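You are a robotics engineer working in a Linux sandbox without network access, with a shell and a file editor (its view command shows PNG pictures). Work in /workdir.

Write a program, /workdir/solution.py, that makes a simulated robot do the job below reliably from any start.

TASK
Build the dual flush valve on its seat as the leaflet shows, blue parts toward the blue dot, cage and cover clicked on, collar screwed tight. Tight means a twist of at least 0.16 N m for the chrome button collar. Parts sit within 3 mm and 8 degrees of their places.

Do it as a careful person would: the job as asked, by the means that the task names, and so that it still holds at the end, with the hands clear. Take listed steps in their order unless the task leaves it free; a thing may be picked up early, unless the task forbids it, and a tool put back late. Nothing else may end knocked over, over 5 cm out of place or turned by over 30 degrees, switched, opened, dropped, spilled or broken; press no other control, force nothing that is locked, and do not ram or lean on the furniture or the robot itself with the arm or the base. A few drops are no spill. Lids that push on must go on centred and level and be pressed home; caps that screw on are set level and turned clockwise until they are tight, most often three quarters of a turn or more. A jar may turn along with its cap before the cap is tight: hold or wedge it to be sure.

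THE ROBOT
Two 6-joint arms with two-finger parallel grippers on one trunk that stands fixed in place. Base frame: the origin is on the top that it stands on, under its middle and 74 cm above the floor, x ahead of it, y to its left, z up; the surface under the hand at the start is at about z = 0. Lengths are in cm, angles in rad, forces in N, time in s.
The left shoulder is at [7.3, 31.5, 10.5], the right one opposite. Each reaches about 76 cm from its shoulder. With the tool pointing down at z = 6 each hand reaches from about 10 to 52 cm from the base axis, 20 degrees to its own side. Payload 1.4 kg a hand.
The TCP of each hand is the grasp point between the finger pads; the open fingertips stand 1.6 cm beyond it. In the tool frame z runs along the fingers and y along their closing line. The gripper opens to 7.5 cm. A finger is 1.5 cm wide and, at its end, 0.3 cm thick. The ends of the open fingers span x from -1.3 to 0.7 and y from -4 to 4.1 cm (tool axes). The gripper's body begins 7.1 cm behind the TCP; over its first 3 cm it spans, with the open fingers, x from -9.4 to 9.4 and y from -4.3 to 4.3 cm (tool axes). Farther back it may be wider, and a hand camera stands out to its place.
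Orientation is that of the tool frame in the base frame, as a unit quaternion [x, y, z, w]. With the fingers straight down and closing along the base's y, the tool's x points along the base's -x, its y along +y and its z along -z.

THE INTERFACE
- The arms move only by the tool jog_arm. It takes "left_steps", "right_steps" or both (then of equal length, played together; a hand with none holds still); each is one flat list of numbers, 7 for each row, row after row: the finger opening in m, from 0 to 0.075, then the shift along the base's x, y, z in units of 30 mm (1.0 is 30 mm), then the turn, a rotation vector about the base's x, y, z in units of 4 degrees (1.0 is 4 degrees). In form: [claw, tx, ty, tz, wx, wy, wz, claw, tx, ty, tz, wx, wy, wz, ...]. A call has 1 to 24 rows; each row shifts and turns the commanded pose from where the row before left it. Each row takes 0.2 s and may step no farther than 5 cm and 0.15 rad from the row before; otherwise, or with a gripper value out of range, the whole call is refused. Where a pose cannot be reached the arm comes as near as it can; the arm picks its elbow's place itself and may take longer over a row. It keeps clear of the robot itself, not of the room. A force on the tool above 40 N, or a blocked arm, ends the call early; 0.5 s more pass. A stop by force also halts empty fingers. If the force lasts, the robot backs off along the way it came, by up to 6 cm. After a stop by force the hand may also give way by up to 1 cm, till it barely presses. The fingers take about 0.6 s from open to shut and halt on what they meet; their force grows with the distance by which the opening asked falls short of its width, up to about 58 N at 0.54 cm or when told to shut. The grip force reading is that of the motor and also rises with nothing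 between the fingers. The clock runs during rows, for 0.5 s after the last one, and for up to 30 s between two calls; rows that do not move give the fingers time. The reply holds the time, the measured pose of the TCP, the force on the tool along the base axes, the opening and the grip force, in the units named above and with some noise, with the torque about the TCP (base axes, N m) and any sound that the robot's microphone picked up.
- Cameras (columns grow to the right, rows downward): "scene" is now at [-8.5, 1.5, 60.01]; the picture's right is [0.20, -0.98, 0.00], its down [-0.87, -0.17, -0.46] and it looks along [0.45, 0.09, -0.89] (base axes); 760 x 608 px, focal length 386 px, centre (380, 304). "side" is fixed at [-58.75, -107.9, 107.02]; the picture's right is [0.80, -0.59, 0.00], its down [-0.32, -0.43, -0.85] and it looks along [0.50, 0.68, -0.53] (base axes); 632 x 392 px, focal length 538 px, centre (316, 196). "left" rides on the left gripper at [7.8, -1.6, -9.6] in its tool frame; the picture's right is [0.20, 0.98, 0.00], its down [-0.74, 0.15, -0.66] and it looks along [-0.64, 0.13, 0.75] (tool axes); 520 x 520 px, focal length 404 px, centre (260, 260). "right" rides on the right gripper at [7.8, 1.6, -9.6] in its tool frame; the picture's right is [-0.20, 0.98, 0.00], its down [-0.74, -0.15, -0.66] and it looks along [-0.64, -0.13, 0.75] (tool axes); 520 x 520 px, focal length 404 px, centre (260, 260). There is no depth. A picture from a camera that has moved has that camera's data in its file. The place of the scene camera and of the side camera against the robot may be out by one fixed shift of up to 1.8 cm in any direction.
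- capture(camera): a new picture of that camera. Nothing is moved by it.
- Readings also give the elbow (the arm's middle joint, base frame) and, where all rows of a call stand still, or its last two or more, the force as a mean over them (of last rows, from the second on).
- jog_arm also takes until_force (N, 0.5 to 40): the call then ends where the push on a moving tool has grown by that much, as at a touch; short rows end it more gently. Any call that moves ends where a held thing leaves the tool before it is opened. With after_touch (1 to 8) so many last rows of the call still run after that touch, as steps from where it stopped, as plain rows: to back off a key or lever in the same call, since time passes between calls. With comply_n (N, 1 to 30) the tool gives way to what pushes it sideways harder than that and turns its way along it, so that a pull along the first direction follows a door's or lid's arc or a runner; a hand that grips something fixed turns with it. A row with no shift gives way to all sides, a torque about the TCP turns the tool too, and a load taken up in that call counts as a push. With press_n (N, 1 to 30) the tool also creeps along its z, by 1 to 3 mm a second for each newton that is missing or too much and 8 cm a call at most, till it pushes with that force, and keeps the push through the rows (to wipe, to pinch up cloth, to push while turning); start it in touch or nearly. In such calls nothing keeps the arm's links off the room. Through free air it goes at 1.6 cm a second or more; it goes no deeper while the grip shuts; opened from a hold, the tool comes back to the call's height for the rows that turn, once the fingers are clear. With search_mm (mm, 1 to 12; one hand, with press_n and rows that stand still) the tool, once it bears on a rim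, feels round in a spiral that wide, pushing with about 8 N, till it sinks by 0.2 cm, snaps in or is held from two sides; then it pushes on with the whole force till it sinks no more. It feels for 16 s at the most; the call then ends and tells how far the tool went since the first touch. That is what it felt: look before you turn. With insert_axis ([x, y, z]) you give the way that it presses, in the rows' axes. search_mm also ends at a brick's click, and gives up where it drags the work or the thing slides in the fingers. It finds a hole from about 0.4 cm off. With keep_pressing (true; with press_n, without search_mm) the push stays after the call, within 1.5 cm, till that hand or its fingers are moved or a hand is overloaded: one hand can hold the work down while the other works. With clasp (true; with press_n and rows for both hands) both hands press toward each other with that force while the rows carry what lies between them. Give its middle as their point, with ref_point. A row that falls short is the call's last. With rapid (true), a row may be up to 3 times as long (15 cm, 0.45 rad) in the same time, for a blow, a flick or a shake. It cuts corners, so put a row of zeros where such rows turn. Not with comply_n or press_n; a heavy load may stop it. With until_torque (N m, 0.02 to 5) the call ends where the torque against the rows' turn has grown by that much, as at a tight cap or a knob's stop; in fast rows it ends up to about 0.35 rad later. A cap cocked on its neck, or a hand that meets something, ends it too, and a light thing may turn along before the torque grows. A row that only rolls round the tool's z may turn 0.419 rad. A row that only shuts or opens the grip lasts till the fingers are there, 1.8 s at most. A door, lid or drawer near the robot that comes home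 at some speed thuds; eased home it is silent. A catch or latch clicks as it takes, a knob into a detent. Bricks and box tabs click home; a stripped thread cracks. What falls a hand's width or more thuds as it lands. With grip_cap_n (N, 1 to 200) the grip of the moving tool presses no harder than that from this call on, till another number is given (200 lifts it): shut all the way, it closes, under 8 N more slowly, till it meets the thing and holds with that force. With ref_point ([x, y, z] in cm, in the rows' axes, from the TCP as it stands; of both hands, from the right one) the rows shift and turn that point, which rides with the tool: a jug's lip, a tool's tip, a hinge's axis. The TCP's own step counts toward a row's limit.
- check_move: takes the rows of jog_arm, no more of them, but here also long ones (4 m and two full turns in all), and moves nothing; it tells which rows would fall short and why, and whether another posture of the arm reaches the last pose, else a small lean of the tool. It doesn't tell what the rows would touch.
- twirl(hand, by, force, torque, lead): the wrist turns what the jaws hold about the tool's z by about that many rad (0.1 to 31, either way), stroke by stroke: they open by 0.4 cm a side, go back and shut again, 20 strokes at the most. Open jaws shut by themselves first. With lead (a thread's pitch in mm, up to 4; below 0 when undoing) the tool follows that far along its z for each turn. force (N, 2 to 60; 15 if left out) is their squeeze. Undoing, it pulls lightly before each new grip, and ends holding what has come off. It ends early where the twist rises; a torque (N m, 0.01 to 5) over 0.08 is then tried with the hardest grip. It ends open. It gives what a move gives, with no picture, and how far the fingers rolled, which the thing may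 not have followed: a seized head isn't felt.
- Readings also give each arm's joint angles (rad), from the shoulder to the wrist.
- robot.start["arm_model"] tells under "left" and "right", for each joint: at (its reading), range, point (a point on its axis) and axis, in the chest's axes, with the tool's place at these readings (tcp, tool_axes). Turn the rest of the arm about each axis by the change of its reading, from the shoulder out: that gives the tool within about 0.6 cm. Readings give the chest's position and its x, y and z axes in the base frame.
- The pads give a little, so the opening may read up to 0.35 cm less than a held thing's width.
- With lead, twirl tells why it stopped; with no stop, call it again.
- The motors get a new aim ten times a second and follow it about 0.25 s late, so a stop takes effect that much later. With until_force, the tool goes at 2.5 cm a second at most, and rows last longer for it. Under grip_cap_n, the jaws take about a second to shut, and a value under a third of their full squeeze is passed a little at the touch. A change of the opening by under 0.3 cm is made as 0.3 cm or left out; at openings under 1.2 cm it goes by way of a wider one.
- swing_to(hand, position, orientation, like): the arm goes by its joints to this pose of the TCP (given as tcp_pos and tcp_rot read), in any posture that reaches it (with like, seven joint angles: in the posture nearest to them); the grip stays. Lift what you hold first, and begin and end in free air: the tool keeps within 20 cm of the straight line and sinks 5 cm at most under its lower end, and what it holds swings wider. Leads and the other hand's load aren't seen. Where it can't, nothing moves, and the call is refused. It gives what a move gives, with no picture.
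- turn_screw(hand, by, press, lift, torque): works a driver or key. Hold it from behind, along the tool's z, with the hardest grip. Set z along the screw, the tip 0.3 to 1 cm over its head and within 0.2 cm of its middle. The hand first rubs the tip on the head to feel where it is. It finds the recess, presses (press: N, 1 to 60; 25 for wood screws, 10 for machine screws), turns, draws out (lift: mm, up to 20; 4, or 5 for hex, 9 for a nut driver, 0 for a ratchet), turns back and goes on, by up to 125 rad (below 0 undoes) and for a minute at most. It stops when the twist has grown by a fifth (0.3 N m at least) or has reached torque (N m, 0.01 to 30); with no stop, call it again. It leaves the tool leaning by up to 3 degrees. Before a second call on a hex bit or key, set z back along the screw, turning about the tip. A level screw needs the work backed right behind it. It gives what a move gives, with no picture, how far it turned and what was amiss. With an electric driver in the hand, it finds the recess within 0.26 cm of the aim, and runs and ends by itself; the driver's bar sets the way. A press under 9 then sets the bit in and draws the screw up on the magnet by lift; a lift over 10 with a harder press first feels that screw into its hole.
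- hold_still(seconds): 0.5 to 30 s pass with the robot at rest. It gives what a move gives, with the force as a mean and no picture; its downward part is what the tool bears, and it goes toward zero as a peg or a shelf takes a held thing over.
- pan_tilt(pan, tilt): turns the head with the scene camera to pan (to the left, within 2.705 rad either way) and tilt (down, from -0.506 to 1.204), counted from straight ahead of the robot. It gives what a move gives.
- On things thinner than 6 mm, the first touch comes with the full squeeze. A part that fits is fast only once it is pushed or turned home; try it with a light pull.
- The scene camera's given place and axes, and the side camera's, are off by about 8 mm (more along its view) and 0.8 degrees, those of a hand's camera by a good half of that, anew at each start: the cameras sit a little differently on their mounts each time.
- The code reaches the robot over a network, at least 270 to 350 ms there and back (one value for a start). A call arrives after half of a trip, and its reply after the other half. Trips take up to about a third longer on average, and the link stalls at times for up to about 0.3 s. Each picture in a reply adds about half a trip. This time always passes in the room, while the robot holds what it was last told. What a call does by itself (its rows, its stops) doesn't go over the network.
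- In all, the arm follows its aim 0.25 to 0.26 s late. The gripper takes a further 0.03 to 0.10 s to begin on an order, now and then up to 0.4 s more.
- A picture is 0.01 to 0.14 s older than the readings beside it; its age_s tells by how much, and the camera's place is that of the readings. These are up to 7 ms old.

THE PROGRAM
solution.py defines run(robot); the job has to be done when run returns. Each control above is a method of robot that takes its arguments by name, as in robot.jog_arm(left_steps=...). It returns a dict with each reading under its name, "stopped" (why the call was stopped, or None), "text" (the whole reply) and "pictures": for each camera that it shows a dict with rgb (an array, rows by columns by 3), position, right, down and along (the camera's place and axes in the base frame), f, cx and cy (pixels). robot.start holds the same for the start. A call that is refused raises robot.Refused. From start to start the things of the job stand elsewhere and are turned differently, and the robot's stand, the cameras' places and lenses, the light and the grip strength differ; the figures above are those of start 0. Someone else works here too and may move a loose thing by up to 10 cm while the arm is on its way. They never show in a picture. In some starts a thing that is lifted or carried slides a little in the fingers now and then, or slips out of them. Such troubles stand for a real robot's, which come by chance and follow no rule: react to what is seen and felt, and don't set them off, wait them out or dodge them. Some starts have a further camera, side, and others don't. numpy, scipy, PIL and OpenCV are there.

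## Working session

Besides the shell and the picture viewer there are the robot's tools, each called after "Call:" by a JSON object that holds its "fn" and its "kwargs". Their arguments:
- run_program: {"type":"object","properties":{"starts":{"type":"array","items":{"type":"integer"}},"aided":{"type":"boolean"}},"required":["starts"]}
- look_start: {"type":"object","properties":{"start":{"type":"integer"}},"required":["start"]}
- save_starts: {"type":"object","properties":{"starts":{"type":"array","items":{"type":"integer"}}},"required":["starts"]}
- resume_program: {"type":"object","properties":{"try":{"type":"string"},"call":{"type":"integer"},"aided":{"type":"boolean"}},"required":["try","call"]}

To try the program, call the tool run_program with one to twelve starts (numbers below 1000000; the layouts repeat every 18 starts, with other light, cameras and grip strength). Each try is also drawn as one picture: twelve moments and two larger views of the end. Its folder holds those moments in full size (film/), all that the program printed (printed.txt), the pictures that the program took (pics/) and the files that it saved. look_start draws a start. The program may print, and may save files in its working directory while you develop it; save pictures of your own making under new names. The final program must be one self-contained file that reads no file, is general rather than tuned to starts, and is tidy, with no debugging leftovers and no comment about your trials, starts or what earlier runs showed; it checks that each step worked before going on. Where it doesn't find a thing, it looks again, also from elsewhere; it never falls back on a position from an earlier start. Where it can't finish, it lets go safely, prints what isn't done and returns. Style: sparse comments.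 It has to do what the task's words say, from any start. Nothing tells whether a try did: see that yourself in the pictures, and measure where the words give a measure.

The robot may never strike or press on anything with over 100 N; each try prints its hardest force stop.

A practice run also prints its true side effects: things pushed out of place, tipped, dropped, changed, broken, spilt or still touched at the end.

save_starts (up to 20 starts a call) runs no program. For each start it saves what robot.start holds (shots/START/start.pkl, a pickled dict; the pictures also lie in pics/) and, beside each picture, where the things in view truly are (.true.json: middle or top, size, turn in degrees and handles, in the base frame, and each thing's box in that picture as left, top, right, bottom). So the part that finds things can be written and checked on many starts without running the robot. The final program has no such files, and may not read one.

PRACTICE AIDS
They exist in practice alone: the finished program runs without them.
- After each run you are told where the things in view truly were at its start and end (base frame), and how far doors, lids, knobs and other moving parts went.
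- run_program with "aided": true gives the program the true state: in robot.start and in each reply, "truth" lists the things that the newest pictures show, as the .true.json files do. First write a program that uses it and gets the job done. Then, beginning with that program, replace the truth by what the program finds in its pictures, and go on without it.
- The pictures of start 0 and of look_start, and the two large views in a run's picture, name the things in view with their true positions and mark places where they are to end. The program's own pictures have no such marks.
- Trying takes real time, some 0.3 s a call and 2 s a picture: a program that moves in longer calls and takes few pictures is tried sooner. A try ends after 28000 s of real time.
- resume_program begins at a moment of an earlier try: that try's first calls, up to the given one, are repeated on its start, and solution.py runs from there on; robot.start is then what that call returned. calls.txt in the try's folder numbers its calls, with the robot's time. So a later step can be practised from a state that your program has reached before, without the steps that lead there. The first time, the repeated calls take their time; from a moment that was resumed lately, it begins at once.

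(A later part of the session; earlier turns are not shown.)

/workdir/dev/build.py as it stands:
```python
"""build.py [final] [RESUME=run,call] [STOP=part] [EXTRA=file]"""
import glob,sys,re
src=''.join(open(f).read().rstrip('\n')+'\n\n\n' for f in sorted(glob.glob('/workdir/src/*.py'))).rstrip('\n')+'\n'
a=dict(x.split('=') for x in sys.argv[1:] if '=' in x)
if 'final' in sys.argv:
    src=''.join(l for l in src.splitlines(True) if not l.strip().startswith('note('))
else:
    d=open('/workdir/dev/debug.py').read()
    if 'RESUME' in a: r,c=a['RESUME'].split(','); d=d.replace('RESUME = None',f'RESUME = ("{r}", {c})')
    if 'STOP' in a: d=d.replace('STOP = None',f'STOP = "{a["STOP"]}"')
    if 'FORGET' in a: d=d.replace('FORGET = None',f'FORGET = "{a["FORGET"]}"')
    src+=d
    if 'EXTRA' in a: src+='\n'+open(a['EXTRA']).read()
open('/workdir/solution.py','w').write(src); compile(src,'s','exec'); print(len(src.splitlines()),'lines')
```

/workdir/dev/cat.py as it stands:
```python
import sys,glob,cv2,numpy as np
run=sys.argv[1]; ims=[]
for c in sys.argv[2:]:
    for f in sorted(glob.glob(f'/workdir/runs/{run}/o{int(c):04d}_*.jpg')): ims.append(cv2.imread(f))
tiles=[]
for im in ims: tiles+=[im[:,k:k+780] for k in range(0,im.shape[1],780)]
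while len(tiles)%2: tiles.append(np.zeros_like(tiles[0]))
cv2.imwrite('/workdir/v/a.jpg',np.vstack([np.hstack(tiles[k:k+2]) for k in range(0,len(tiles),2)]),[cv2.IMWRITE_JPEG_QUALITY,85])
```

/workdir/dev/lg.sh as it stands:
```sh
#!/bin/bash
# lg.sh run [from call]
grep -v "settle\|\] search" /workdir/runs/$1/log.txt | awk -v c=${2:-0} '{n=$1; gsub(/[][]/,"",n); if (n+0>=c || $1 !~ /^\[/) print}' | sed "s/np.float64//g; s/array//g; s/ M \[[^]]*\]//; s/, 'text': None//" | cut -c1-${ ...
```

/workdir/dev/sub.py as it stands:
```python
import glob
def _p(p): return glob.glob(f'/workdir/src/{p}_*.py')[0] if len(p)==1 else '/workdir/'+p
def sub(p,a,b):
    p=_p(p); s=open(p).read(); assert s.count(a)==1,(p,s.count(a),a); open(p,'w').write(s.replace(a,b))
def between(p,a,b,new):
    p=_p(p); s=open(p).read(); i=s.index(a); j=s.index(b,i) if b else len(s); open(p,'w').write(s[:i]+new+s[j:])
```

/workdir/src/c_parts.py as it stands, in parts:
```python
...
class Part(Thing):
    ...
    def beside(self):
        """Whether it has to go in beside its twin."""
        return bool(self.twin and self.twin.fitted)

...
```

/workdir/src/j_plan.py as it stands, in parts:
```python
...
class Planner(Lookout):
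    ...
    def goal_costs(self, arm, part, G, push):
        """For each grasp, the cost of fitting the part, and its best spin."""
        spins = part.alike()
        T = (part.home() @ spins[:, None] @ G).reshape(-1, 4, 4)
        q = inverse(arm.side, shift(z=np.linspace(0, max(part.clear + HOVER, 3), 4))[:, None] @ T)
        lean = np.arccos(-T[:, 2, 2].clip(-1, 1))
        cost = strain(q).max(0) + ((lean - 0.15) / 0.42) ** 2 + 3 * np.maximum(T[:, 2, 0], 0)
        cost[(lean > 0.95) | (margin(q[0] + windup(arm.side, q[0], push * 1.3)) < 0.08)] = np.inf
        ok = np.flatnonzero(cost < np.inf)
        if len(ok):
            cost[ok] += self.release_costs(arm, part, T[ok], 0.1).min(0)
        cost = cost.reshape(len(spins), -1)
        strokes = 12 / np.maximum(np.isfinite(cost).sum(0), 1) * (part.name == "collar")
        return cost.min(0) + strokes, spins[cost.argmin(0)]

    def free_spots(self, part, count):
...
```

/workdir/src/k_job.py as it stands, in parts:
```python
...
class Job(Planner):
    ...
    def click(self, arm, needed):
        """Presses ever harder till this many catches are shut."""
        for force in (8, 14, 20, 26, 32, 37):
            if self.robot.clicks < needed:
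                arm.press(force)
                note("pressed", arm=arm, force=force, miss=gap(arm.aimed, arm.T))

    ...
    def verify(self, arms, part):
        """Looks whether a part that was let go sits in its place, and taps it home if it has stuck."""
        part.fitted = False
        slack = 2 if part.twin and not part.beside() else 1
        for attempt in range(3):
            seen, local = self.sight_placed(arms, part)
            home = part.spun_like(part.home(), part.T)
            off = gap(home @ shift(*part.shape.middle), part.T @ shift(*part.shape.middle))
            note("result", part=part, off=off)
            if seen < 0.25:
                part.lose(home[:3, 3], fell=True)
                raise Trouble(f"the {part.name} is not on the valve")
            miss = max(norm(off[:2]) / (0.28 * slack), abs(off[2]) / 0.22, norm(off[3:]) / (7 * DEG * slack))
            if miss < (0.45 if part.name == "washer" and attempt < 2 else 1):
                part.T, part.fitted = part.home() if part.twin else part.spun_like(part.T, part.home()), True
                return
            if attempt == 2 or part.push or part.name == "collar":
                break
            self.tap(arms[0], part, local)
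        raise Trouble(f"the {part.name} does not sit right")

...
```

```bash
cd /workdir; dev/lg.sh 045_start33 440 200 | head -70; python3 dev/cat.py 045_start33 $(ls runs/045_start33/o*.jpg | sed 's/.*o0*\([0-9]*\)_.*/\1/' | head -6)
```

```text
[525] placed green button own 0.57/81 base 0.45/40
[525]   result green button [-2.5 0.8 7.1mm -15.0 -31.4 -0.6deg]
[530]   sink {'rows': 9, 'gone': 0.21} [1.1 1.0 -2.1mm 1.5 -1.0 -0.0deg] F [2.71 2.55 4.9 ] w 0.03
[530]   tapped {} [2.7 2.4 3.7mm 1.5 -1.4 0.5deg] F [2.71 2.55 4.9 ] w 0.03
[535] placed green button own 0.52/74 base 0.45/65
[535]   result green button [-3.0 0.4 7.9mm -22.3 -24.3 1.9deg]
[540]   sink {'rows': 9, 'gone': 0.22} [-0.5 1.8 -2.2mm 1.7 -1.1 0.1deg] F [2.3  3.17 4.55] w 0.0
[540]   tapped {} [-1.8 1.1 1.7mm 1.1 -0.4 0.2deg] F [2.3  3.17 4.55] w 0.0
[545] placed green button own 0.54/76 base 0.47/91
[545]   result green button [-3.5 0.1 8.1mm -21.8 -24.0 1.5deg]
[545] TROUBLE the green button does not sit right
[548] ===== green button 743s
[548] plan green button left cost 5.2+1.6 tilt 20 tcp z 3.22 at [27.72  6.51 15.37]  []
[553] inspect green button score 0.42 edges 0.62 65 moved [2.8 -0.1 0.4mm 1.5 -1.6 0.7deg] z 15.40
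[556]   reach {} [0.2 0.1 -0.7mm 0.3 0.0 -0.3deg] F [-0.2  0.5  1.5] w 6.3
[557]   gripped {}  F [-1.2   1.46  1.8 ] w 4.83
[559] TROUBLE the jaws did not close on the green button
[561] plan green button right cost 5.6+2.2 tilt 35 tcp z 3.17 at [28.   6.5 15.4]  []
[566] inspect green button score 0.57 edges 0.50 94 moved [-1.0 1.1 3.0mm 0.1 -1.4 -0.6deg] z 15.70
[569]   reach {} [2.7 -2.4 0.7mm 0.0 -0.2 -0.5deg] F [0.2 1.  0.8] w 6.3
[572]   reach {} [1.1 -2.2 1.2mm -0.0 -0.2 -0.1deg] F [-0.4  0.7  0.5] w 6.3
[575]   reach {} [0.1 0.0 1.3mm 0.2 -0.0 -0.3deg] F [-1.2 -0.5  0. ] w 6.3
[576]   gripped {}  F [-0.55 -0.65  0.86] w 4.0
[579] held green button own 0.68/102 base 0.44/15 grip [0.1 0.0 -0.2mm 0.1 0.1 0.1deg] local [0.5 0.3 2.3mm 0.3 -0.0 0.1deg]
[579]   hover green button [0.6 8.9 10.9mm -0.7 -0.8 -0.5deg]
[582] held green button own 0.70/92 base 0.36/34 grip [-0.0 0.0 0.0mm -0.0 -0.0 -0.0deg] local [-0.0 1.1 1.7mm 0.7 -0.1 0.2deg]
[582]   hover green button [-1.1 -0.8 -1.1mm -1.0 0.6 -0.2deg]
[583] held green button own 0.69/92 base 0.35/34 grip [0.0 0.0 -0.0mm -0.0 0.0 -0.0deg] local [-0.1 1.1 1.7mm 0.7 -0.2 0.2deg]
[583]   hover green button [-1.3 -9.7 12.4mm -0.9 0.7 -0.2deg]
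[588] held green button own 0.67/91 base 0.34/27 grip [0.0 0.0 -0.0mm -0.0 0.0 0.0deg] local [-0.9 0.9 1.3mm 0.6 -0.4 -0.4deg]
[588]   hover green button [0.5 0.3 3.2mm 0.3 -0.0 0.7deg]
[589]   sink {'rows': 8, 'gone': 1.66} [0.7 0.7 -16.6mm -0.5 0.2 -0.1deg] F [1.56 0.72 3.78] w 4.0
[590]   sink {'rows': 2, 'gone': 1.69} [0.7 0.6 -16.9mm -0.3 -0.0 -0.1deg] F [1.71 0.38 5.73] w 4.0
[591] held green button own 0.46/64 base 0.51/61 grip [0.8 0.3 -1.1mm -0.4 0.2 -0.6deg] local [-0.5 1.8 0.8mm 0.4 -0.4 0.4deg]
[591]   sunk {'height': 0.29, 'release': 0.0, 'askew': 0.2}  F [1.71 0.38 5.73] w 4.0
[595] placed green button own 0.58/64 base 
[595]   result green button [0.6 -0.6 1.0mm -6.6 0.1 0.8deg]
[596] placed blue button own 0.90/63 base 
[596]   result blue button [0.9 1.5 -0.8mm 0.7 0.7 -0.2deg]
[598] end 814s
```

View /workdir/v/a.jpg

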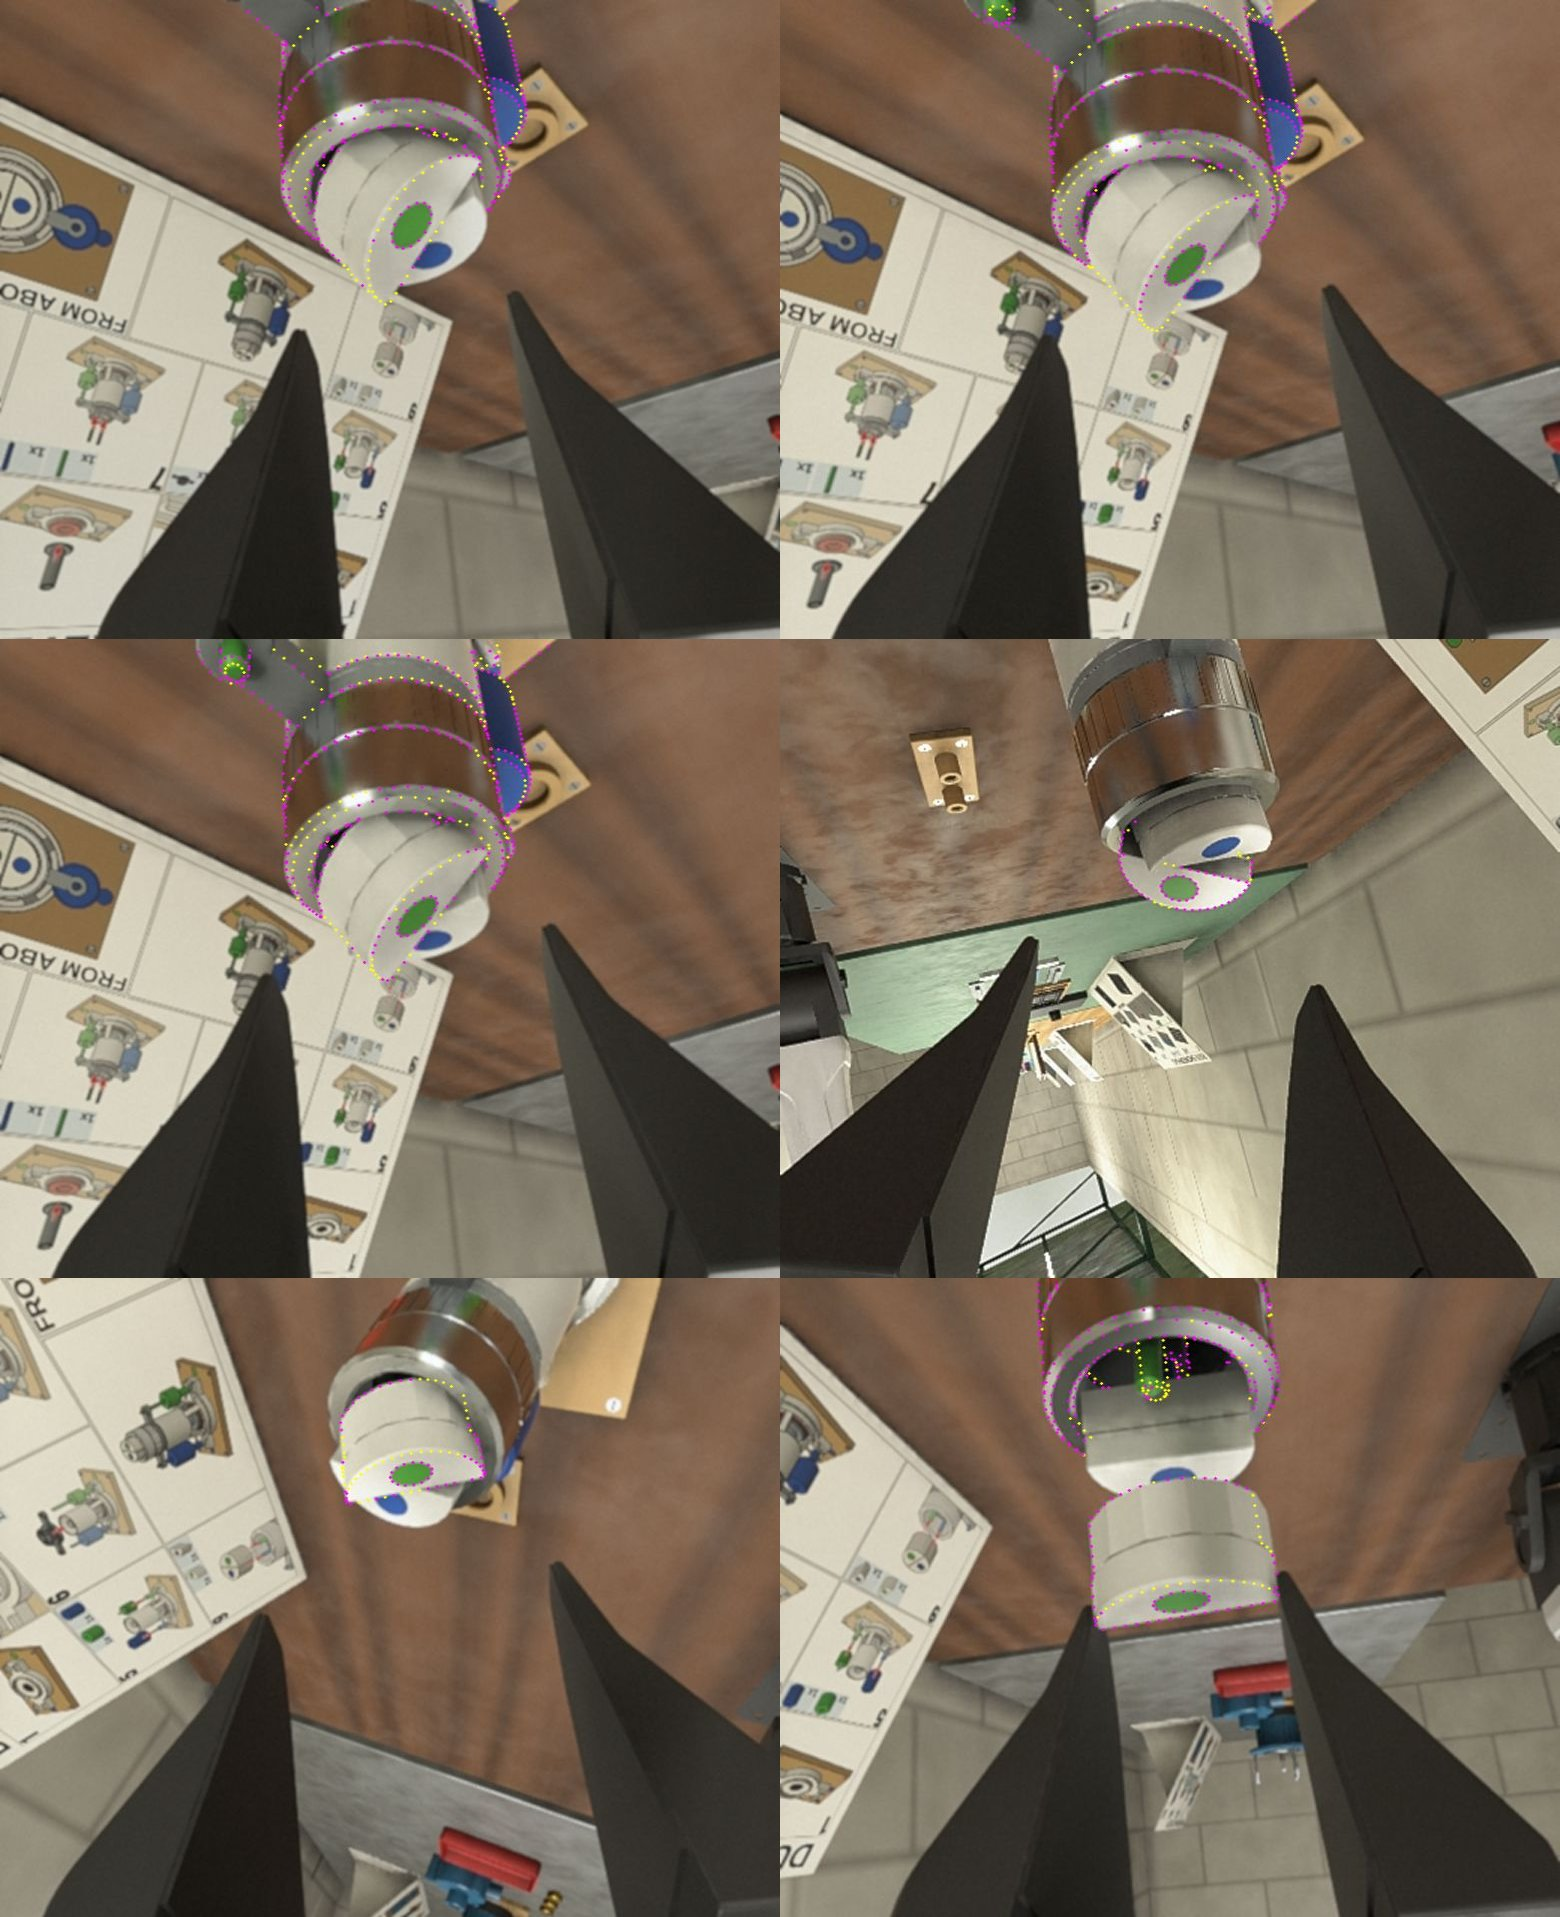

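```bash
cd /workdir/dev; cat > e3.py <<'EOF'
from sub import *
sub('j','''        strokes = 12 / np.maximum(np.isfinite(cost).sum(0), 1) * (part.name == "collar")
        return cost.min(0) + strokes, spins[cost.argmin(0)]''','''        strokes = 12 / np.maximum(np.isfinite(cost).sum(0), 1) * (part.name == "collar")
        askew = 6 * part.beside() * (np.abs(G[:, 0, 1] * G[:, 1, 1]) > 0.3)
        return cost.min(0) + strokes + askew, spins[cost.argmin(0)]''')
sub('k','''        slack = 2 if part.twin and not part.beside() else 1
''','''        slack = 1.15 if part.beside() else 2 if part.twin else 1
''')
sub('k','for force in (8, 14, 20, 26, 32, 37):','for force in (8, 14, 20, 26, 31, 35, 39):')
EOF
python3 e3.py; cd ..; python3 dev/build.py; grep -h "pressed" runs/044_*/log.txt | grep "'force': 3[27]" | cut -c1-140 | head -30
```

```text
2409 lines
[173]   pressed {'force': 32} [-5.0 -3.3 -6.3mm -1.1 1.7 0.0deg] F [ 1.82  0.82 21.83] M [ 0.13 -0.15  0.07] w 5.51
[174]   pressed {'force': 37} [-5.2 -4.0 -10.4mm -1.5 2.1 0.0deg] F [ 2.63  2.25 24.59] M [ 0.02 -0.09 -0.02] w 5.51
[264]   pressed {'force': 32} [-3.7 3.3 -13.2mm 2.0 1.8 -0.3deg] F [ 2.43 -2.48 25.1 ] M [-0.08 -0.02 -0.19] w 4.52
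[154]   pressed {'force': 32} [-2.5 3.6 -8.7mm 1.4 1.7 0.0deg] F [ 4.26 -1.32 24.07] M [-0.19  0.29 -0.11] w 5.54
[243]   pressed {'force': 32} [-3.4 1.9 -7.9mm 0.9 1.5 -0.0deg] F [ 1.55 -0.34 26.21] M [-0.1  -0.07 -0.1 ] w 4.63
[289]   pressed {'force': 32} [-5.0 -5.5 -6.9mm -0.6 0.4 0.1deg] F [ 2.74  3.24 24.06] M [-0.03  0.28  0.08] w 5.52
[290]   pressed {'force': 37} [-5.4 -4.9 -7.9mm -0.5 0.5 0.2deg] F [ 3.32  3.27 27.19] M [-0.03  0.31  0.06] w 5.52
[154]   pressed {'force': 32} [-4.8 5.0 -10.4mm 2.0 1.7 -0.2deg] F [ 1.2  -1.65 22.61] M [-0.17 -0.11 -0.06] w 5.51
[234]   pressed {'force': 32} [-3.2 4.1 -10.4mm 1.7 1.8 -0.2deg] F [ 1.51 -1.72 25.98] M [-0.11 -0.03 -0.02] w 4.51
[238]   pressed {'force': 32} [-5.1 -1.8 -6.8mm -0.6 2.3 -0.2deg] F [ 2.29 -0.83 22.62] M [ 0.17 -0.27  0.11] w 5.51
[227]   pressed {'force': 32} [-2.8 -5.3 -10.9mm -1.9 1.4 0.1deg] F [ 3.34  2.13 24.19] M [0.16 0.34 0.09] w 5.37
[310]   pressed {'force': 32} [-5.3 2.0 -11.4mm 0.8 1.7 -0.4deg] F [ 1.19 -2.03 26.72] M [-0.03  0.    0.  ] w 4.52
```

```bash
cd /workdir/dev; python3 -c "
from sub import *
sub('k','(8, 14, 20, 26, 31, 35, 39)','(8, 14, 20, 26, 32, 37, 42)')"; cd ..; python3 dev/build.py
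```

```text
2409 lines
```

Call:
{"fn": "run_program", "kwargs": {"starts": [38,39,40,41,42,43,44,45,55]}}

```text
start 38: the program ran to its end; ended at 679 s after 288 calls; force stops 0; side effects: none; picture: runs/046_start38/film.png
truly, at the start (base frame, cm): red valve washer middle [21.7, -11.9, 0.5], turned -60.0 degrees; grey lift tube middle [40.4, 26.6, 3.9], turned 131.0 degrees; blue float middle [34.4, 18.3, 2.1], turned -161.0 degrees; green float middle [47.6, -25.3, 1.3], turned -23.0 degrees; blue push rod middle [27.3, -24.6, 2.5], turned -90.0 degrees; blue dotted button middle [25.2, 11.6, 1.1], turned 111.0 degrees; green push rod middle [27.3, -28.8, 2.5], turned -90.0 degrees; green dotted button middle [47.7, -9.5, 1.1], turned -178.0 degrees; valve cage middle [20.4, -43.2, 3.1], turned 108.0 degrees; grey valve cover middle [44.8, 13.5, 1.2], turned 109.0 degrees; chrome button collar middle [36.2, -19.9, 1.7], turned 6.0 degrees; valve leaflet middle [61.8, -4.5, 13.3], turned -91.0 degrees
truly, at the end (base frame, cm): red valve washer middle [33.4, -3.3, 2.9], turned -63.0 degrees; grey lift tube middle [40.4, 26.6, 3.9], turned 131.0 degrees; blue float middle [34.4, 18.3, 2.1], turned -161.0 degrees; green float middle [47.6, -25.3, 1.3], turned -23.0 degrees; blue push rod middle [27.3, -24.6, 2.5], turned -90.0 degrees; blue dotted button middle [25.2, 11.6, 1.1], turned 111.0 degrees; green push rod middle [27.3, -28.8, 2.5], turned -90.0 degrees; green dotted button middle [47.7, -9.5, 1.1], turned -178.0 degrees; valve cage middle [20.4, -43.2, 3.1], turned 108.0 degrees; grey valve cover middle [44.8, 13.5, 1.2], turned 109.0 degrees; chrome button collar middle [36.2, -19.9, 1.7], turned 6.0 degrees
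Trying again: the right arm stopped short (the washer slipped out)
Trying again: no grasp brings the washer to its place
Trying again: no grasp brings the washer to its place
Trying again: the washer is not where it was seen
Trying again: the washer is not where it was seen
Trying again: no grasp brings the washer to its place
Trying again: no grasp brings the washer to its place
Trying again: no grasp brings the washer to its place
Stopped: gave up on the washer. Not fitted: washer, lift tube, cage, blue float, green float, cover, blue push rod, green push rod, collar, blue button, green button.

start 39: the program ran to its end; ended at 1284 s after 495 calls; force stops 0; side effects: none; picture: runs/046_start39/film.png
truly, at the start (base frame, cm): red valve washer middle [13.4, 19.7, 0.5], turned -130.0 degrees; grey lift tube middle [25.7, 31.4, 3.9], turned 112.0 degrees; blue float middle [20.4, 1.0, 2.1], turned -127.0 degrees; green float middle [47.5, -8.8, 1.3], turned -42.0 degrees; blue push rod middle [27.3, -29.6, 2.5], turned -90.0 degrees; blue dotted button middle [24.8, 9.3, 1.1], turned 151.0 degrees; green push rod middle [27.3, -33.8, 2.5], turned -90.0 degrees; green dotted button middle [20.8, -15.8, 1.1], turned -101.0 degrees; valve cage middle [42.5, -26.6, 3.1], turned -13.0 degrees; grey valve cover middle [41.0, 22.2, 1.2], turned -38.0 degrees; chrome button collar middle [50.4, -42.7, 1.7], turned -139.0 degrees; valve leaflet middle [63.0, -6.9, 13.3], turned -90.0 degrees
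truly, at the end (base frame, cm): red valve washer middle [33.3, -8.2, 2.9], turned -176.0 degrees; grey lift tube middle [33.3, -8.1, 6.7], turned 32.0 degrees; blue float middle [33.3, -3.2, 7.5], turned -178.0 degrees; green float middle [33.3, -13.2, 6.7], turned 9.0 degrees; blue dotted button middle [33.3, -7.2, 15.8], turned 90.0 degrees; green dotted button middle [33.4, -9.3, 15.8], turned -89.0 degrees; valve cage middle [33.3, -8.2, 7.6], turned -90.0 degrees; grey valve cover middle [33.3, -8.2, 12.4], turned -90.0 degrees; chrome button collar middle [33.3, -8.2, 13.8], turned -84.0 degrees
The valve is built.

start 40: the program ran to its end; ended at 1393 s after 540 calls; force stops 0; side effects: none; picture: runs/046_start40/film.png
truly, at the start (base frame, cm): red valve washer middle [39.4, 15.2, 0.5], turned 16.0 degrees; grey lift tube middle [29.4, 29.9, 3.9], turned -75.0 degrees; blue float middle [36.9, 40.2, 2.1], turned 165.0 degrees; green float middle [37.9, -1.2, 1.3], turned -19.0 degrees; blue push rod middle [22.3, -14.6, 2.5], turned -90.0 degrees; blue dotted button middle [12.0, 20.7, 1.1], turned 13.0 degrees; green push rod middle [22.3, -18.8, 2.5], turned -90.0 degrees; green dotted button middle [14.7, -9.5, 1.1], turned 165.0 degrees; valve cage middle [33.3, -11.9, 3.1], turned -107.0 degrees; grey valve cover middle [9.9, 11.2, 1.2], turned -170.0 degrees; chrome button collar middle [28.6, -31.1, 1.7], turned 123.0 degrees; valve leaflet middle [56.7, -2.0, 13.3], turned -87.0 degrees
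truly, at the end (base frame, cm): red valve washer middle [28.2, 6.8, 2.9], turned 64.0 degrees; grey lift tube middle [28.2, 6.8, 6.7], turned -118.0 degrees; blue float middle [28.3, 11.8, 7.5], turned 62.0 degrees; green float middle [28.4, 1.8, 6.7], turned -100.0 degrees; blue push rod middle [28.3, 7.8, 14.0], turned -78.0 degrees; blue dotted button middle [28.3, 7.9, 15.8], turned 86.0 degrees; green push rod middle [28.3, 5.8, 14.0], turned -79.0 degrees; green dotted button middle [28.3, 5.8, 15.8], turned -93.0 degrees; valve cage middle [28.3, 6.8, 7.6], turned -90.0 degrees; grey valve cover middle [28.3, 6.8, 12.4], turned -90.0 degrees; chrome button collar middle [28.3, 6.8, 13.8], turned -154.0 degrees
The valve is built.

start 41: the program ran to its end; ended at 1492 s after 590 calls; force stops 0; side effects: none; picture: runs/046_start41/film.png
truly, at the start (base frame, cm): red valve washer middle [29.5, -8.3, 0.5], turned -32.0 degrees; grey lift tube middle [13.0, 3.7, 3.9], turned 140.0 degrees; blue float middle [40.3, 3.4, 2.1], turned 32.0 degrees; green float middle [4.9, 15.2, 1.3], turned 127.0 degrees; blue dotted button middle [42.7, 19.6, 1.1], turned 2.0 degrees; green dotted button middle [37.2, -2.9, 1.1], turned 23.0 degrees; valve cage middle [34.4, -25.9, 3.1], turned 137.0 degrees; grey valve cover middle [29.2, 44.0, 1.2], turned -106.0 degrees; chrome button collar middle [9.1, -14.8, 1.7], turned 143.0 degrees; valve leaflet middle [57.0, 7.7, 13.3], turned -84.0 degrees
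truly, at the end (base frame, cm): red valve washer middle [28.2, 6.8, 2.9], turned -50.0 degrees; grey lift tube middle [28.2, 6.8, 6.7], turned 170.0 degrees; blue float middle [28.3, 11.7, 7.5], turned 3.0 degrees; green float middle [28.3, 1.7, 6.7], turned 121.0 degrees; blue dotted button middle [28.1, 7.8, 15.8], turned 93.0 degrees; green dotted button middle [28.4, 5.7, 15.8], turned -87.0 degrees; valve cage middle [28.3, 6.8, 7.6], turned -90.0 degrees; grey valve cover middle [28.3, 6.8, 12.4], turned 91.0 degrees; chrome button collar middle [28.3, 6.8, 13.8], turned -155.0 degrees
Trying again: the jaws did not close on the washer
Trying again: the jaws did not close on the blue push rod
The valve is built.

start 42: the program ran to its end; ended at 969 s after 423 calls; force stops 0; side effects: none; picture: runs/046_start42/film.png
truly, at the start (base frame, cm): red valve washer middle [29.0, 48.7, 0.5], turned 17.0 degrees; grey lift tube middle [16.5, 39.5, 3.9], turned 96.0 degrees; blue float middle [16.4, 18.9, 2.1], turned -40.0 degrees; green float middle [15.0, 13.1, 1.3], turned 179.0 degrees; blue push rod middle [27.3, 0.4, 2.5], turned -90.0 degrees; blue dotted button middle [27.1, 42.1, 1.1], turned -93.0 degrees; green push rod middle [27.3, -3.8, 2.5], turned -90.0 degrees; green dotted button middle [10.8, 2.0, 1.1], turned 45.0 degrees; valve cage middle [15.8, -9.4, 3.1], turned 9.0 degrees; grey valve cover middle [48.0, 48.5, 1.2], turned -54.0 degrees; chrome button collar middle [41.8, -0.8, 1.7], turned 97.0 degrees
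truly, at the end (base frame, cm): red valve washer middle [33.3, 21.8, 2.9], turned -37.0 degrees; grey lift tube middle [20.8, 34.2, 1.6], turned 155.0 degrees; blue float middle [16.4, 18.9, 2.1], turned -40.0 degrees; green float middle [15.0, 13.1, 1.3], turned 179.0 degrees; blue push rod middle [27.3, 0.4, 2.5], turned -90.0 degrees; blue dotted button middle [27.1, 42.1, 1.1], turned -93.0 degrees; green push rod middle [27.3, -3.8, 2.5], turned -90.0 degrees; green dotted button middle [10.8, 2.0, 1.1], turned 45.0 degrees; valve cage middle [47.1, -17.6, 5.2], turned -134.0 degrees; grey valve cover middle [48.0, 48.5, 1.2], turned -54.0 degrees; chrome button collar middle [41.8, -0.8, 1.7], turned 97.0 degrees; white water spreader middle [32.8, -72.9, 0.5], turned -90.0 degrees; grey nozzle strip middle [24.8, -85.9, 0.8], turned -90.0 degrees
Trying again: the left hand was held up on its way in
Trying again: the left hand was held up on its way in
Trying again: the cage is not where it was seen
Trying again: the right arm stopped short (stopped in row 7 (right hand): the arm was blocked; the commanded pose is now the measured one)
Trying again: the right arm stopped short (stopped in row 7 (right hand): the arm was blocked; the commanded pose is now the measured one)
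Trying again: the right arm stopped short (stopped in row 7 (right hand): the arm was blocked; the commanded pose is now the measured one)
Trying again: the right arm stopped short (stopped in row 7 (right hand): the arm was blocked; the commanded pose is now the measured one)
Trying again: the right arm stopped short (stopped in row 7 (right hand): the arm was blocked; the commanded pose is now the measured one)
Stopped: gave up on the cage. Not fitted: cage, blue float, green float, cover, blue push rod, green push rod, collar, blue button, green button.

start 43: the program ran to its end; ended at 1468 s after 591 calls; force stops 0; side effects: none; picture: runs/046_start43/film.png
truly, at the start (base frame, cm): red valve washer middle [24.5, 34.1, 0.5], turned 163.0 degrees; grey lift tube middle [34.7, -13.6, 3.9], turned 76.0 degrees; blue float middle [25.7, 25.2, 2.1], turned -71.0 degrees; green float middle [26.3, 15.7, 1.3], turned 54.0 degrees; blue dotted button middle [14.6, 5.7, 1.1], turned -5.0 degrees; green dotted button middle [17.0, -15.7, 1.1], turned 88.0 degrees; valve cage middle [14.9, -5.0, 3.1], turned -78.0 degrees; grey valve cover middle [47.1, 30.4, 1.2], turned 129.0 degrees; chrome button collar middle [48.5, -31.5, 1.7], turned -122.0 degrees; valve leaflet middle [59.7, -0.4, 13.3], turned -95.0 degrees
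truly, at the end (base frame, cm): red valve washer middle [33.3, 1.9, 2.9], turned 96.0 degrees; grey lift tube middle [33.3, 1.9, 6.7], turned 91.0 degrees; blue float middle [33.3, 6.8, 7.5], turned -38.0 degrees; green float middle [33.3, -3.2, 6.7], turned 65.0 degrees; blue dotted button middle [33.3, 2.9, 15.8], turned 91.0 degrees; green dotted button middle [33.3, 0.8, 15.8], turned -87.0 degrees; valve cage middle [33.3, 1.8, 7.6], turned -90.0 degrees; grey valve cover middle [33.3, 1.8, 12.4], turned 90.0 degrees; chrome button collar middle [33.3, 1.8, 13.8], turned -77.0 degrees
Trying again: the left arm stopped short (the blue float slipped out)
Trying again: the jaws did not close on the cover
The valve is built.

start 44: the program ran to its end; ended at 1556 s after 618 calls; force stops 0; side effects: none; picture: runs/046_start44/film.png
truly, at the start (base frame, cm): red valve washer middle [20.6, 13.1, 0.5], turned -35.0 degrees; grey lift tube middle [39.8, 38.2, 3.9], turned -156.0 degrees; blue float middle [13.0, 49.7, 2.1], turned 101.0 degrees; green float middle [22.6, 3.4, 1.3], turned -87.0 degrees; blue dotted button middle [37.8, 46.9, 1.1], turned -41.0 degrees; green push rod middle [27.3, -13.8, 2.5], turned -90.0 degrees; green dotted button middle [52.3, -16.3, 1.1], turned 88.0 degrees; valve cage middle [34.3, -10.7, 3.1], turned -104.0 degrees; grey valve cover middle [21.1, 32.2, 1.2], turned 14.0 degrees; chrome button collar middle [36.8, -25.2, 1.7], turned 139.0 degrees; valve leaflet middle [54.7, 10.2, 13.3], turned -85.0 degrees
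truly, at the end (base frame, cm): red valve washer middle [33.3, 11.8, 2.9], turned -18.0 degrees; grey lift tube middle [33.3, 11.8, 6.7], turned 159.0 degrees; blue float middle [33.3, 16.8, 7.5], turned -50.0 degrees; green float middle [33.3, 6.7, 6.7], turned -100.0 degrees; blue dotted button middle [33.3, 12.9, 15.8], turned 88.0 degrees; green dotted button middle [33.2, 10.9, 15.8], turned -92.0 degrees; valve cage middle [33.3, 11.8, 7.6], turned -90.0 degrees; grey valve cover middle [33.3, 11.8, 12.4], turned -90.0 degrees; chrome button collar middle [33.3, 11.8, 13.8], turned -178.0 degrees
The valve is built.

start 45: the program ran to its end; ended at 1355 s after 534 calls; force stops 0; side effects: none; picture: runs/046_start45/film.png
truly, at the start (base frame, cm): red valve washer middle [16.5, 1.4, 0.5], turned -171.0 degrees; grey lift tube middle [21.6, 9.3, 3.9], turned -5.0 degrees; blue float middle [11.0, 17.1, 2.1], turned -142.0 degrees; green float middle [20.2, -37.9, 1.3], turned -73.0 degrees; blue push rod middle [27.3, -29.6, 2.5], turned -90.0 degrees; blue dotted button middle [41.7, 15.5, 1.1], turned 85.0 degrees; green push rod middle [27.3, -33.8, 2.5], turned -90.0 degrees; green dotted button middle [48.5, -17.0, 1.1], turned 171.0 degrees; valve cage middle [43.3, -31.4, 3.1], turned 3.0 degrees; grey valve cover middle [43.7, 22.0, 1.2], turned 175.0 degrees; chrome button collar middle [16.3, -13.2, 1.7], turned 44.0 degrees; valve leaflet middle [63.2, -5.0, 13.3], turned -86.0 degrees
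truly, at the end (base frame, cm): red valve washer middle [33.3, -8.1, 2.9], turned 156.0 degrees; grey lift tube middle [33.2, -8.1, 6.7], turned -38.0 degrees; blue float middle [33.3, -3.2, 7.5], turned 173.0 degrees; green float middle [33.3, -13.2, 6.7], turned 80.0 degrees; blue dotted button middle [33.3, -7.1, 15.8], turned 89.0 degrees; green dotted button middle [33.3, -9.2, 15.8], turned -91.0 degrees; valve cage middle [33.3, -8.2, 7.6], turned -90.0 degrees; grey valve cover middle [33.3, -8.2, 12.4], turned 90.0 degrees; chrome button collar middle [33.3, -8.2, 13.8], turned 48.0 degrees
The valve is built.

start 55: the program ran to its end; ended at 1924 s after 757 calls; force stops 0; side effects: valve full button on the floor; picture: runs/046_start55/film.png
truly, at the start (base frame, cm): red valve washer middle [45.7, 23.4, 0.5], turned -30.0 degrees; grey lift tube middle [42.9, -26.7, 3.9], turned -148.0 degrees; blue float middle [30.4, 11.9, 2.1], turned -68.0 degrees; green float middle [16.8, -14.5, 1.3], turned -180.0 degrees; blue dotted button middle [31.3, 26.8, 1.1], turned 15.0 degrees; green dotted button middle [37.3, -44.9, 1.1], turned 162.0 degrees; valve cage middle [18.5, -47.2, 3.1], turned -4.0 degrees; grey valve cover middle [22.4, -2.0, 1.2], turned -92.0 degrees; chrome button collar middle [27.2, -22.2, 1.7], turned 109.0 degrees; valve leaflet middle [63.3, -16.0, 13.3], turned -92.0 degrees
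truly, at the end (base frame, cm): red valve washer middle [33.3, -8.2, 2.9], turned -38.0 degrees; grey lift tube middle [33.3, -8.2, 6.7], turned -103.0 degrees; blue float middle [33.3, -3.2, 7.5], turned -53.0 degrees; green float middle [33.3, -13.2, 6.7], turned -107.0 degrees; blue dotted button middle [-16.6, 50.7, -72.9], turned -131.0 degrees; green push rod middle [33.3, -9.2, 14.0], turned -91.0 degrees; green dotted button middle [33.2, -7.3, 15.8], turned 91.0 degrees; valve cage middle [33.3, -8.2, 7.6], turned -90.0 degrees; grey valve cover middle [33.3, -8.2, 12.4], turned -90.0 degrees; chrome button collar middle [33.3, -8.2, 13.8], turned 123.0 degrees
blue button down
While freeing the left hand: no place to set the blue button down
While freeing the left hand: no place to set the blue button down
Trying again: the blue button is not where it was seen
While freeing the left hand: no place to set the blue button down
While freeing the left hand: no place to set the blue button down
While freeing the left hand: no place to set the blue button down
Trying again: the green button is not where it was seen
While freeing the left hand: no place to set the blue button down
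While freeing the left hand: no place to set the blue button down
While freeing the left hand: no place to set the blue button down
Trying again: no grasp brings the green button to its place
While freeing the left hand: no place to set the blue button down
While freeing the left hand: no place to set the blue button down
While freeing the left hand: no place to set the blue button down
Trying again: the right arm cannot reach that far
While freeing the left hand: no place to set the blue button down
While freeing the left hand: no place to set the blue button down
While freeing the left hand: no place to set the blue button down
Trying again: no grasp brings the green button to its place
While freeing the left hand: no place to set the blue button down
While freeing the left hand: no place to set the blue button down
While freeing the left hand: no place to set the blue button down
Trying again: the green button is not where it was seen
While freeing the left hand: no place to set the blue button down
While freeing the left hand: no place to set the blue button down
While freeing the left hand: no place to set the blue button down
Trying again: the green button is not where it was seen
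While freeing the left hand: no place to set the blue button down
While freeing the left hand: no place to set the blue button down
While freeing the left hand: no place to set the blue button down
Trying again: the green button is not where it was seen
While freeing the left hand: no place to set the blue button down
While freeing the left hand: no place to set the blue button down
While freeing the left hand: no place to set the blue button down
Trying again: the green button is not where it was seen
While freeing the left hand: no place to set the blue button down
While freeing the left hand: no place to set the blue button down
While freeing the left hand: no place to set the blue button down
Stopped: gave up on the green button. Not fitted: green button.
```

```bash
cd /workdir; dev/lg.sh 046_start38 40 200 | head -50
```

```text
[44] found {'leaflet': [62.4, -3.0], 'seat': [33.6, -2.4], 'rod stand': [28.4, -26.2], 'nest': [35.9, 12.7], 'washer': [22.2, -11.3], 'lift tube': [40.1, 27.7], 'cage': [21.6, -42.9], 'blue float': [3
[44] ===== washer 140s
[44] plan washer right cost 0.8+1.1 tilt 5 tcp z 2.17 at [ 22.18 -11.33  -0.  ]  []
[47] inspect washer score 0.77 edges 0.73 167 moved [-0.7 -1.8 0.4mm -0.0 0.2 -0.0deg] z 0.04
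[50]   reach {} [-0.2 0.7 0.5mm 0.0 0.2 0.2deg] F [ 1.  -0.8  0.2] w 6.98
[51]   gripped {}  F [-0.13 -0.58  0.47] w 4.61
[57] held washer own 0.73/155 0.59/52 base 0.67/437 0.69/354 grip [-0.1 -0.0 0.2mm 0.0 -0.1 0.3deg] local [0.6 -2.4 -0.1mm 0.2 0.1 -0.1deg]
[57]   hover washer [1.9 2.6 14.9mm 0.4 0.1 0.0deg]
[60]    REPLY stopped in row 6 (right hand): the held thing left the tool; the commanded pose is now the measured one ['stopped in row 6 (right hand): the held thing left the tool; the commanded pose 
[60] TROUBLE the right arm stopped short (the washer slipped out)
[81] TROUBLE no grasp brings the washer to its place
[99] TROUBLE no grasp brings the washer to its place
[129] inspect washer score 0.03 edges 0.02 33 moved [-14.8 2.2 -4.3mm 0.1 0.0 0.0deg] z -0.43
[129] TROUBLE the washer is not where it was seen
[162] plan washer left cost 1.5+1.2 tilt 15 tcp z 2.18 at [39.56 -0.43  0.  ]  []
[164] inspect washer score 0.04 edges 0.03 69 moved [-7.3 -6.6 -2.4mm 0.8 0.0 0.0deg] z -0.24
[164] TROUBLE the washer is not where it was seen
[220] TROUBLE no grasp brings the washer to its place
[252] TROUBLE no grasp brings the washer to its place
[284] TROUBLE no grasp brings the washer to its place
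[288] end 365s
```

```bash
cd /workdir; dev/lg.sh 046_start42 40 220 | grep -v "hover\|held \|sink\|settle" | head -70
```

```text
[49] found {'leaflet': [63.6, 18.7], 'seat': [32.7, 21.7], 'rod stand': [26.5, -1.9], 'nest': [35.4, 36.9], 'washer': [28.5, 48.9], 'lift tube': [15.7, 39.7], 'cage': [14.9, -9.6], 'blue float': [15.7, 19.0], 'green floa
[49] ===== washer 159s
[49] plan washer left cost 0.7+1.1 tilt -0 tcp z 2.17 at [28.47 48.88  0.  ]  []
[51] inspect washer score 0.70 edges 0.67 165 moved [-0.3 0.6 1.7mm 0.4 -0.1 -0.0deg] z 0.17
[54]   reach {} [-0.6 -0.0 -0.4mm -0.1 0.3 -0.0deg] F [-0.1 -0.5  1.5] w 6.98
[55]   gripped {}  F [-0.63 -0.48  0.4 ] w 4.56
[66]   sunk {'height': 0.41, 'release': 0.3, 'askew': 0.0}  F [0.42 0.14 1.35] w 4.56
[71] placed washer own 0.70/158 0.65/38 base 0.60/495 0.67/284
[71]   result washer [-0.3 0.1 0.3mm 0.0 -0.2 -0.0deg]
[71] ===== lift tube 191s
[71] plan lift tube left cost 0.6+0.0 tilt 5 tcp z 4.72 at [15.69 39.71  0.23]  []
[74] inspect lift tube score 0.59 edges 0.55 167 moved [0.5 -1.0 0.8mm 0.3 -0.2 -0.0deg] z 0.32
[77]   reach {} [-1.2 1.1 -0.3mm -0.2 0.0 0.4deg] F [0.6 0.4 0.4] w 4.37
[78]   gripped {}  F [0.   0.21 1.09] w 2.03
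[93]   sunk {'height': 0.09, 'release': 0.0, 'askew': 0.0}  F [0.34 0.44 3.46] w 1.99
[98] placed lift tube own 0.59/167 0.51/97 base 0.40/75 0.52/23
[98]   result lift tube [0.8 -0.1 0.6mm -0.1 -0.1 -0.0deg]
[98] ===== cage 229s
[98] plan cage right cost 1.1+8.4 tilt -55 tcp z 8.17 at [14.14 -4.5   3.57]  [(([ 28., -18.]), (1.0))]
[100] inspect cage score 0.52 edges 0.67 450 moved [-1.9 -1.0 0.5mm -0.9 1.9 -0.2deg] z 3.62
[103]   reach {} [0.1 -0.6 -0.9mm -0.3 0.3 -0.1deg] F [ 0.7 -1.   1.6] w 7.49
[104]   gripped {}  F [ 0.8  -0.44  1.04] w 5.54
[111]   set down {} [-2.0 1.0 1.4mm 0.4 0.9 0.2deg] F [ 0.   -0.41  2.24] w 5.54
[114] plan cage left cost 0.5+0.9 tilt 30 tcp z 8.45 at [ 27.88 -18.2    0.  ]  []
[116] inspect cage score 0.58 edges 0.72 429 moved [0.3 -4.5 6.2mm -1.5 0.0 -0.2deg] z 0.62
[119]   reach {} [1.1 -0.4 3.8mm -0.1 0.0 0.0deg] F [-1.1  3.1 -1.2] w 7.29
[122]   reach {} [-0.3 -1.5 6.6mm -0.6 -0.3 -0.2deg] F [-1.1  1.6  0.4] w 7.29
[125]   reach {} [-0.9 -2.1 6.9mm -0.6 -0.2 -0.1deg] F [-1.2  3.4 -0.2] w 7.29
[128]   reach {} [-0.4 -2.4 7.2mm -0.7 -0.5 0.0deg] F [-0.9  2.4 -1.1] w 7.29
[132] plan cage left cost 1.5+1.0 tilt 25 tcp z 6.07 at [ 27.92 -18.65   0.62]  []
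[135] inspect cage score 0.61 edges 0.77 354 moved [-0.1 1.8 -0.3mm 0.0 -0.1 1.4deg] z 0.59
[138]   reach {} [1.8 -0.1 2.1mm 0.1 -0.4 0.1deg] F [-2.   3.   0.3] w 7.29
[141]   reach {} [2.4 -2.6 8.9mm -1.2 -0.7 0.1deg] F [-0.3  0.2 -0.3] w 7.29
[144]   reach {} [1.5 -0.5 3.7mm -0.3 -0.2 0.2deg] F [-1.7  3.3 -0.6] w 7.29
[147]   reach {} [0.6 -0.9 8.1mm -0.6 -0.4 0.1deg] F [-2.   3.6 -1.4] w 7.29
[151] plan cage left cost 2.1+1.2 tilt 35 tcp z 8.42 at [ 27.9  -18.47   0.59]  []
[154] inspect cage score 0.05 edges 0.05 73 moved [66.6 53.2 -6.5mm 1.6 -0.1 -18.8deg] z -0.06
[154] TROUBLE the cage is not where it was seen
[162] plan cage right cost 1.8+2.5 tilt 45 tcp z 5.94 at [ 27.41 -24.87   0.  ]  []
[165] inspect cage score 0.65 edges 0.76 335 moved [-1.3 -2.0 2.6mm -1.3 0.2 -0.5deg] z 0.26
[168]   reach {} [0.4 -1.0 0.7mm -0.1 0.2 -0.2deg] F [-1.9  0.3  2.5] w 7.33
[169]   gripped {}  F [-0.63  0.59  2.12] w 5.42
[173] VIEW [0.0, 0.0, 0.0, 0.0] [0.0 0.0 0.0mm 0.0 0.0 0.0deg]
[178] VIEW [0.17, 0.17, 0.17, 0.66] [0.3 -1.1 -3.1mm -0.2 0.1 -0.0deg]
[190]   sunk {'height': 0.2, 'release': 0.0, 'askew': 0.0}  F [1.15 0.3  4.52] w 5.42
[191]   pressed {'force': 8} [0.2 -3.1 -1.3mm -1.4 0.6 0.1deg] F [1.47 3.66 3.82] w 5.42
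[192]   pressed {'force': 14} [-1.2 -4.9 -4.0mm -1.9 0.8 0.2deg] F [3.01 6.07 9.58] w 5.42
[193]    REPLY stopped in row 7 (right hand): the arm was blocked; the commanded pose is now the measured one ['stops so far: 1', 'stopped in row 7 (right hand): the arm was blocked; the commanded pose is now the measure
[193] TROUBLE the right arm stopped short (stopped in row 7 (right hand): the arm was blocked; the commanded pose is now the measured one)
[201]   set down {} [3.9 1.6 0.1mm 0.5 -1.2 0.4deg] F [-0.33  0.02  2.57] w 5.42
[204] plan cage right cost 1.5+2.3 tilt 45 tcp z 5.94 at [ 46.28 -18.15   0.  ]  []
[207] inspect cage score 0.71 edges 0.73 337 moved [-0.2 -0.6 -0.9mm -0.6 -0.0 0.1deg] z -0.09
[210]   reach {} [-0.0 -0.7 2.1mm 0.0 -0.4 -0.5deg] F [-2.1 -0.5  0. ] w 7.29
[213]   reach {} [-0.7 -0.9 0.5mm 0.1 -0.2 0.1deg] F [-2.2 -0.6 -0.6] w 7.29
[214]   gripped {}  F [-1.86 -0.12  0.2 ] w 5.5
[217] VIEW [0.0, 0.0, 0.0, 0.0] [0.0 0.0 0.0mm -0.0 -0.0 -0.0deg]
[217] SLIP cage 0.35 -> 0.51 [0.9 0.0 0.7mm 5.2 -1.0 5.4deg]
[248]   sunk {'height': 0.48, 'release': 0.0, 'askew': 0.0}  F [1.   0.46 4.26] w 5.46
[249]   pressed {'force': 8} [-0.3 -4.6 -3.3mm -1.4 0.6 -0.2deg] F [1.54 2.56 2.06] w 5.46
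[250]   pressed {'force': 14} [-1.4 -5.6 -6.2mm -2.0 0.9 0.0deg] F [3.1  6.32 8.16] w 5.46
[251]    REPLY stopped in row 7 (right hand): the arm was blocked; the commanded pose is now the measured one ['stops so far: 2', 'stopped in row 7 (right hand): the arm was blocked; the commanded pose is now the measure
[251] TROUBLE the right arm stopped short (stopped in row 7 (right hand): the arm was blocked; the commanded pose is now the measured one)
[258]   set down {} [-1.8 -1.6 -0.2mm 0.1 0.8 0.2deg] F [-0.27 -0.25  2.97] w 5.46
[261] plan cage right cost 1.5+2.3 tilt 45 tcp z 5.94 at [ 37.89 -24.43   0.  ]  []
[264] inspect cage score 0.68 edges 0.74 382 moved [-0.5 -0.6 -0.1mm -0.7 0.3 0.3deg] z -0.01
[267]   reach {} [-2.4 -1.6 -0.9mm -0.0 0.2 0.1deg] F [-1.2  0.8  0.9] w 7.25
[270]   reach {} [-1.2 -0.6 -2.0mm 0.0 0.4 -0.1deg] F [-1.8  0.6  0.2] w 7.25
[271]   gripped {}  F [-0.89  0.38  1.37] w 5.54
[274] VIEW [0.28, 0.28, 0.28, 0.44] [5.7 -5.7 0.7mm -0.2 -0.2 -0.3deg]
[274] SLIP cage 0.16 -> 0.19 [9.7 -1.4 13.0mm -0.6 -0.9 -0.8deg]
```

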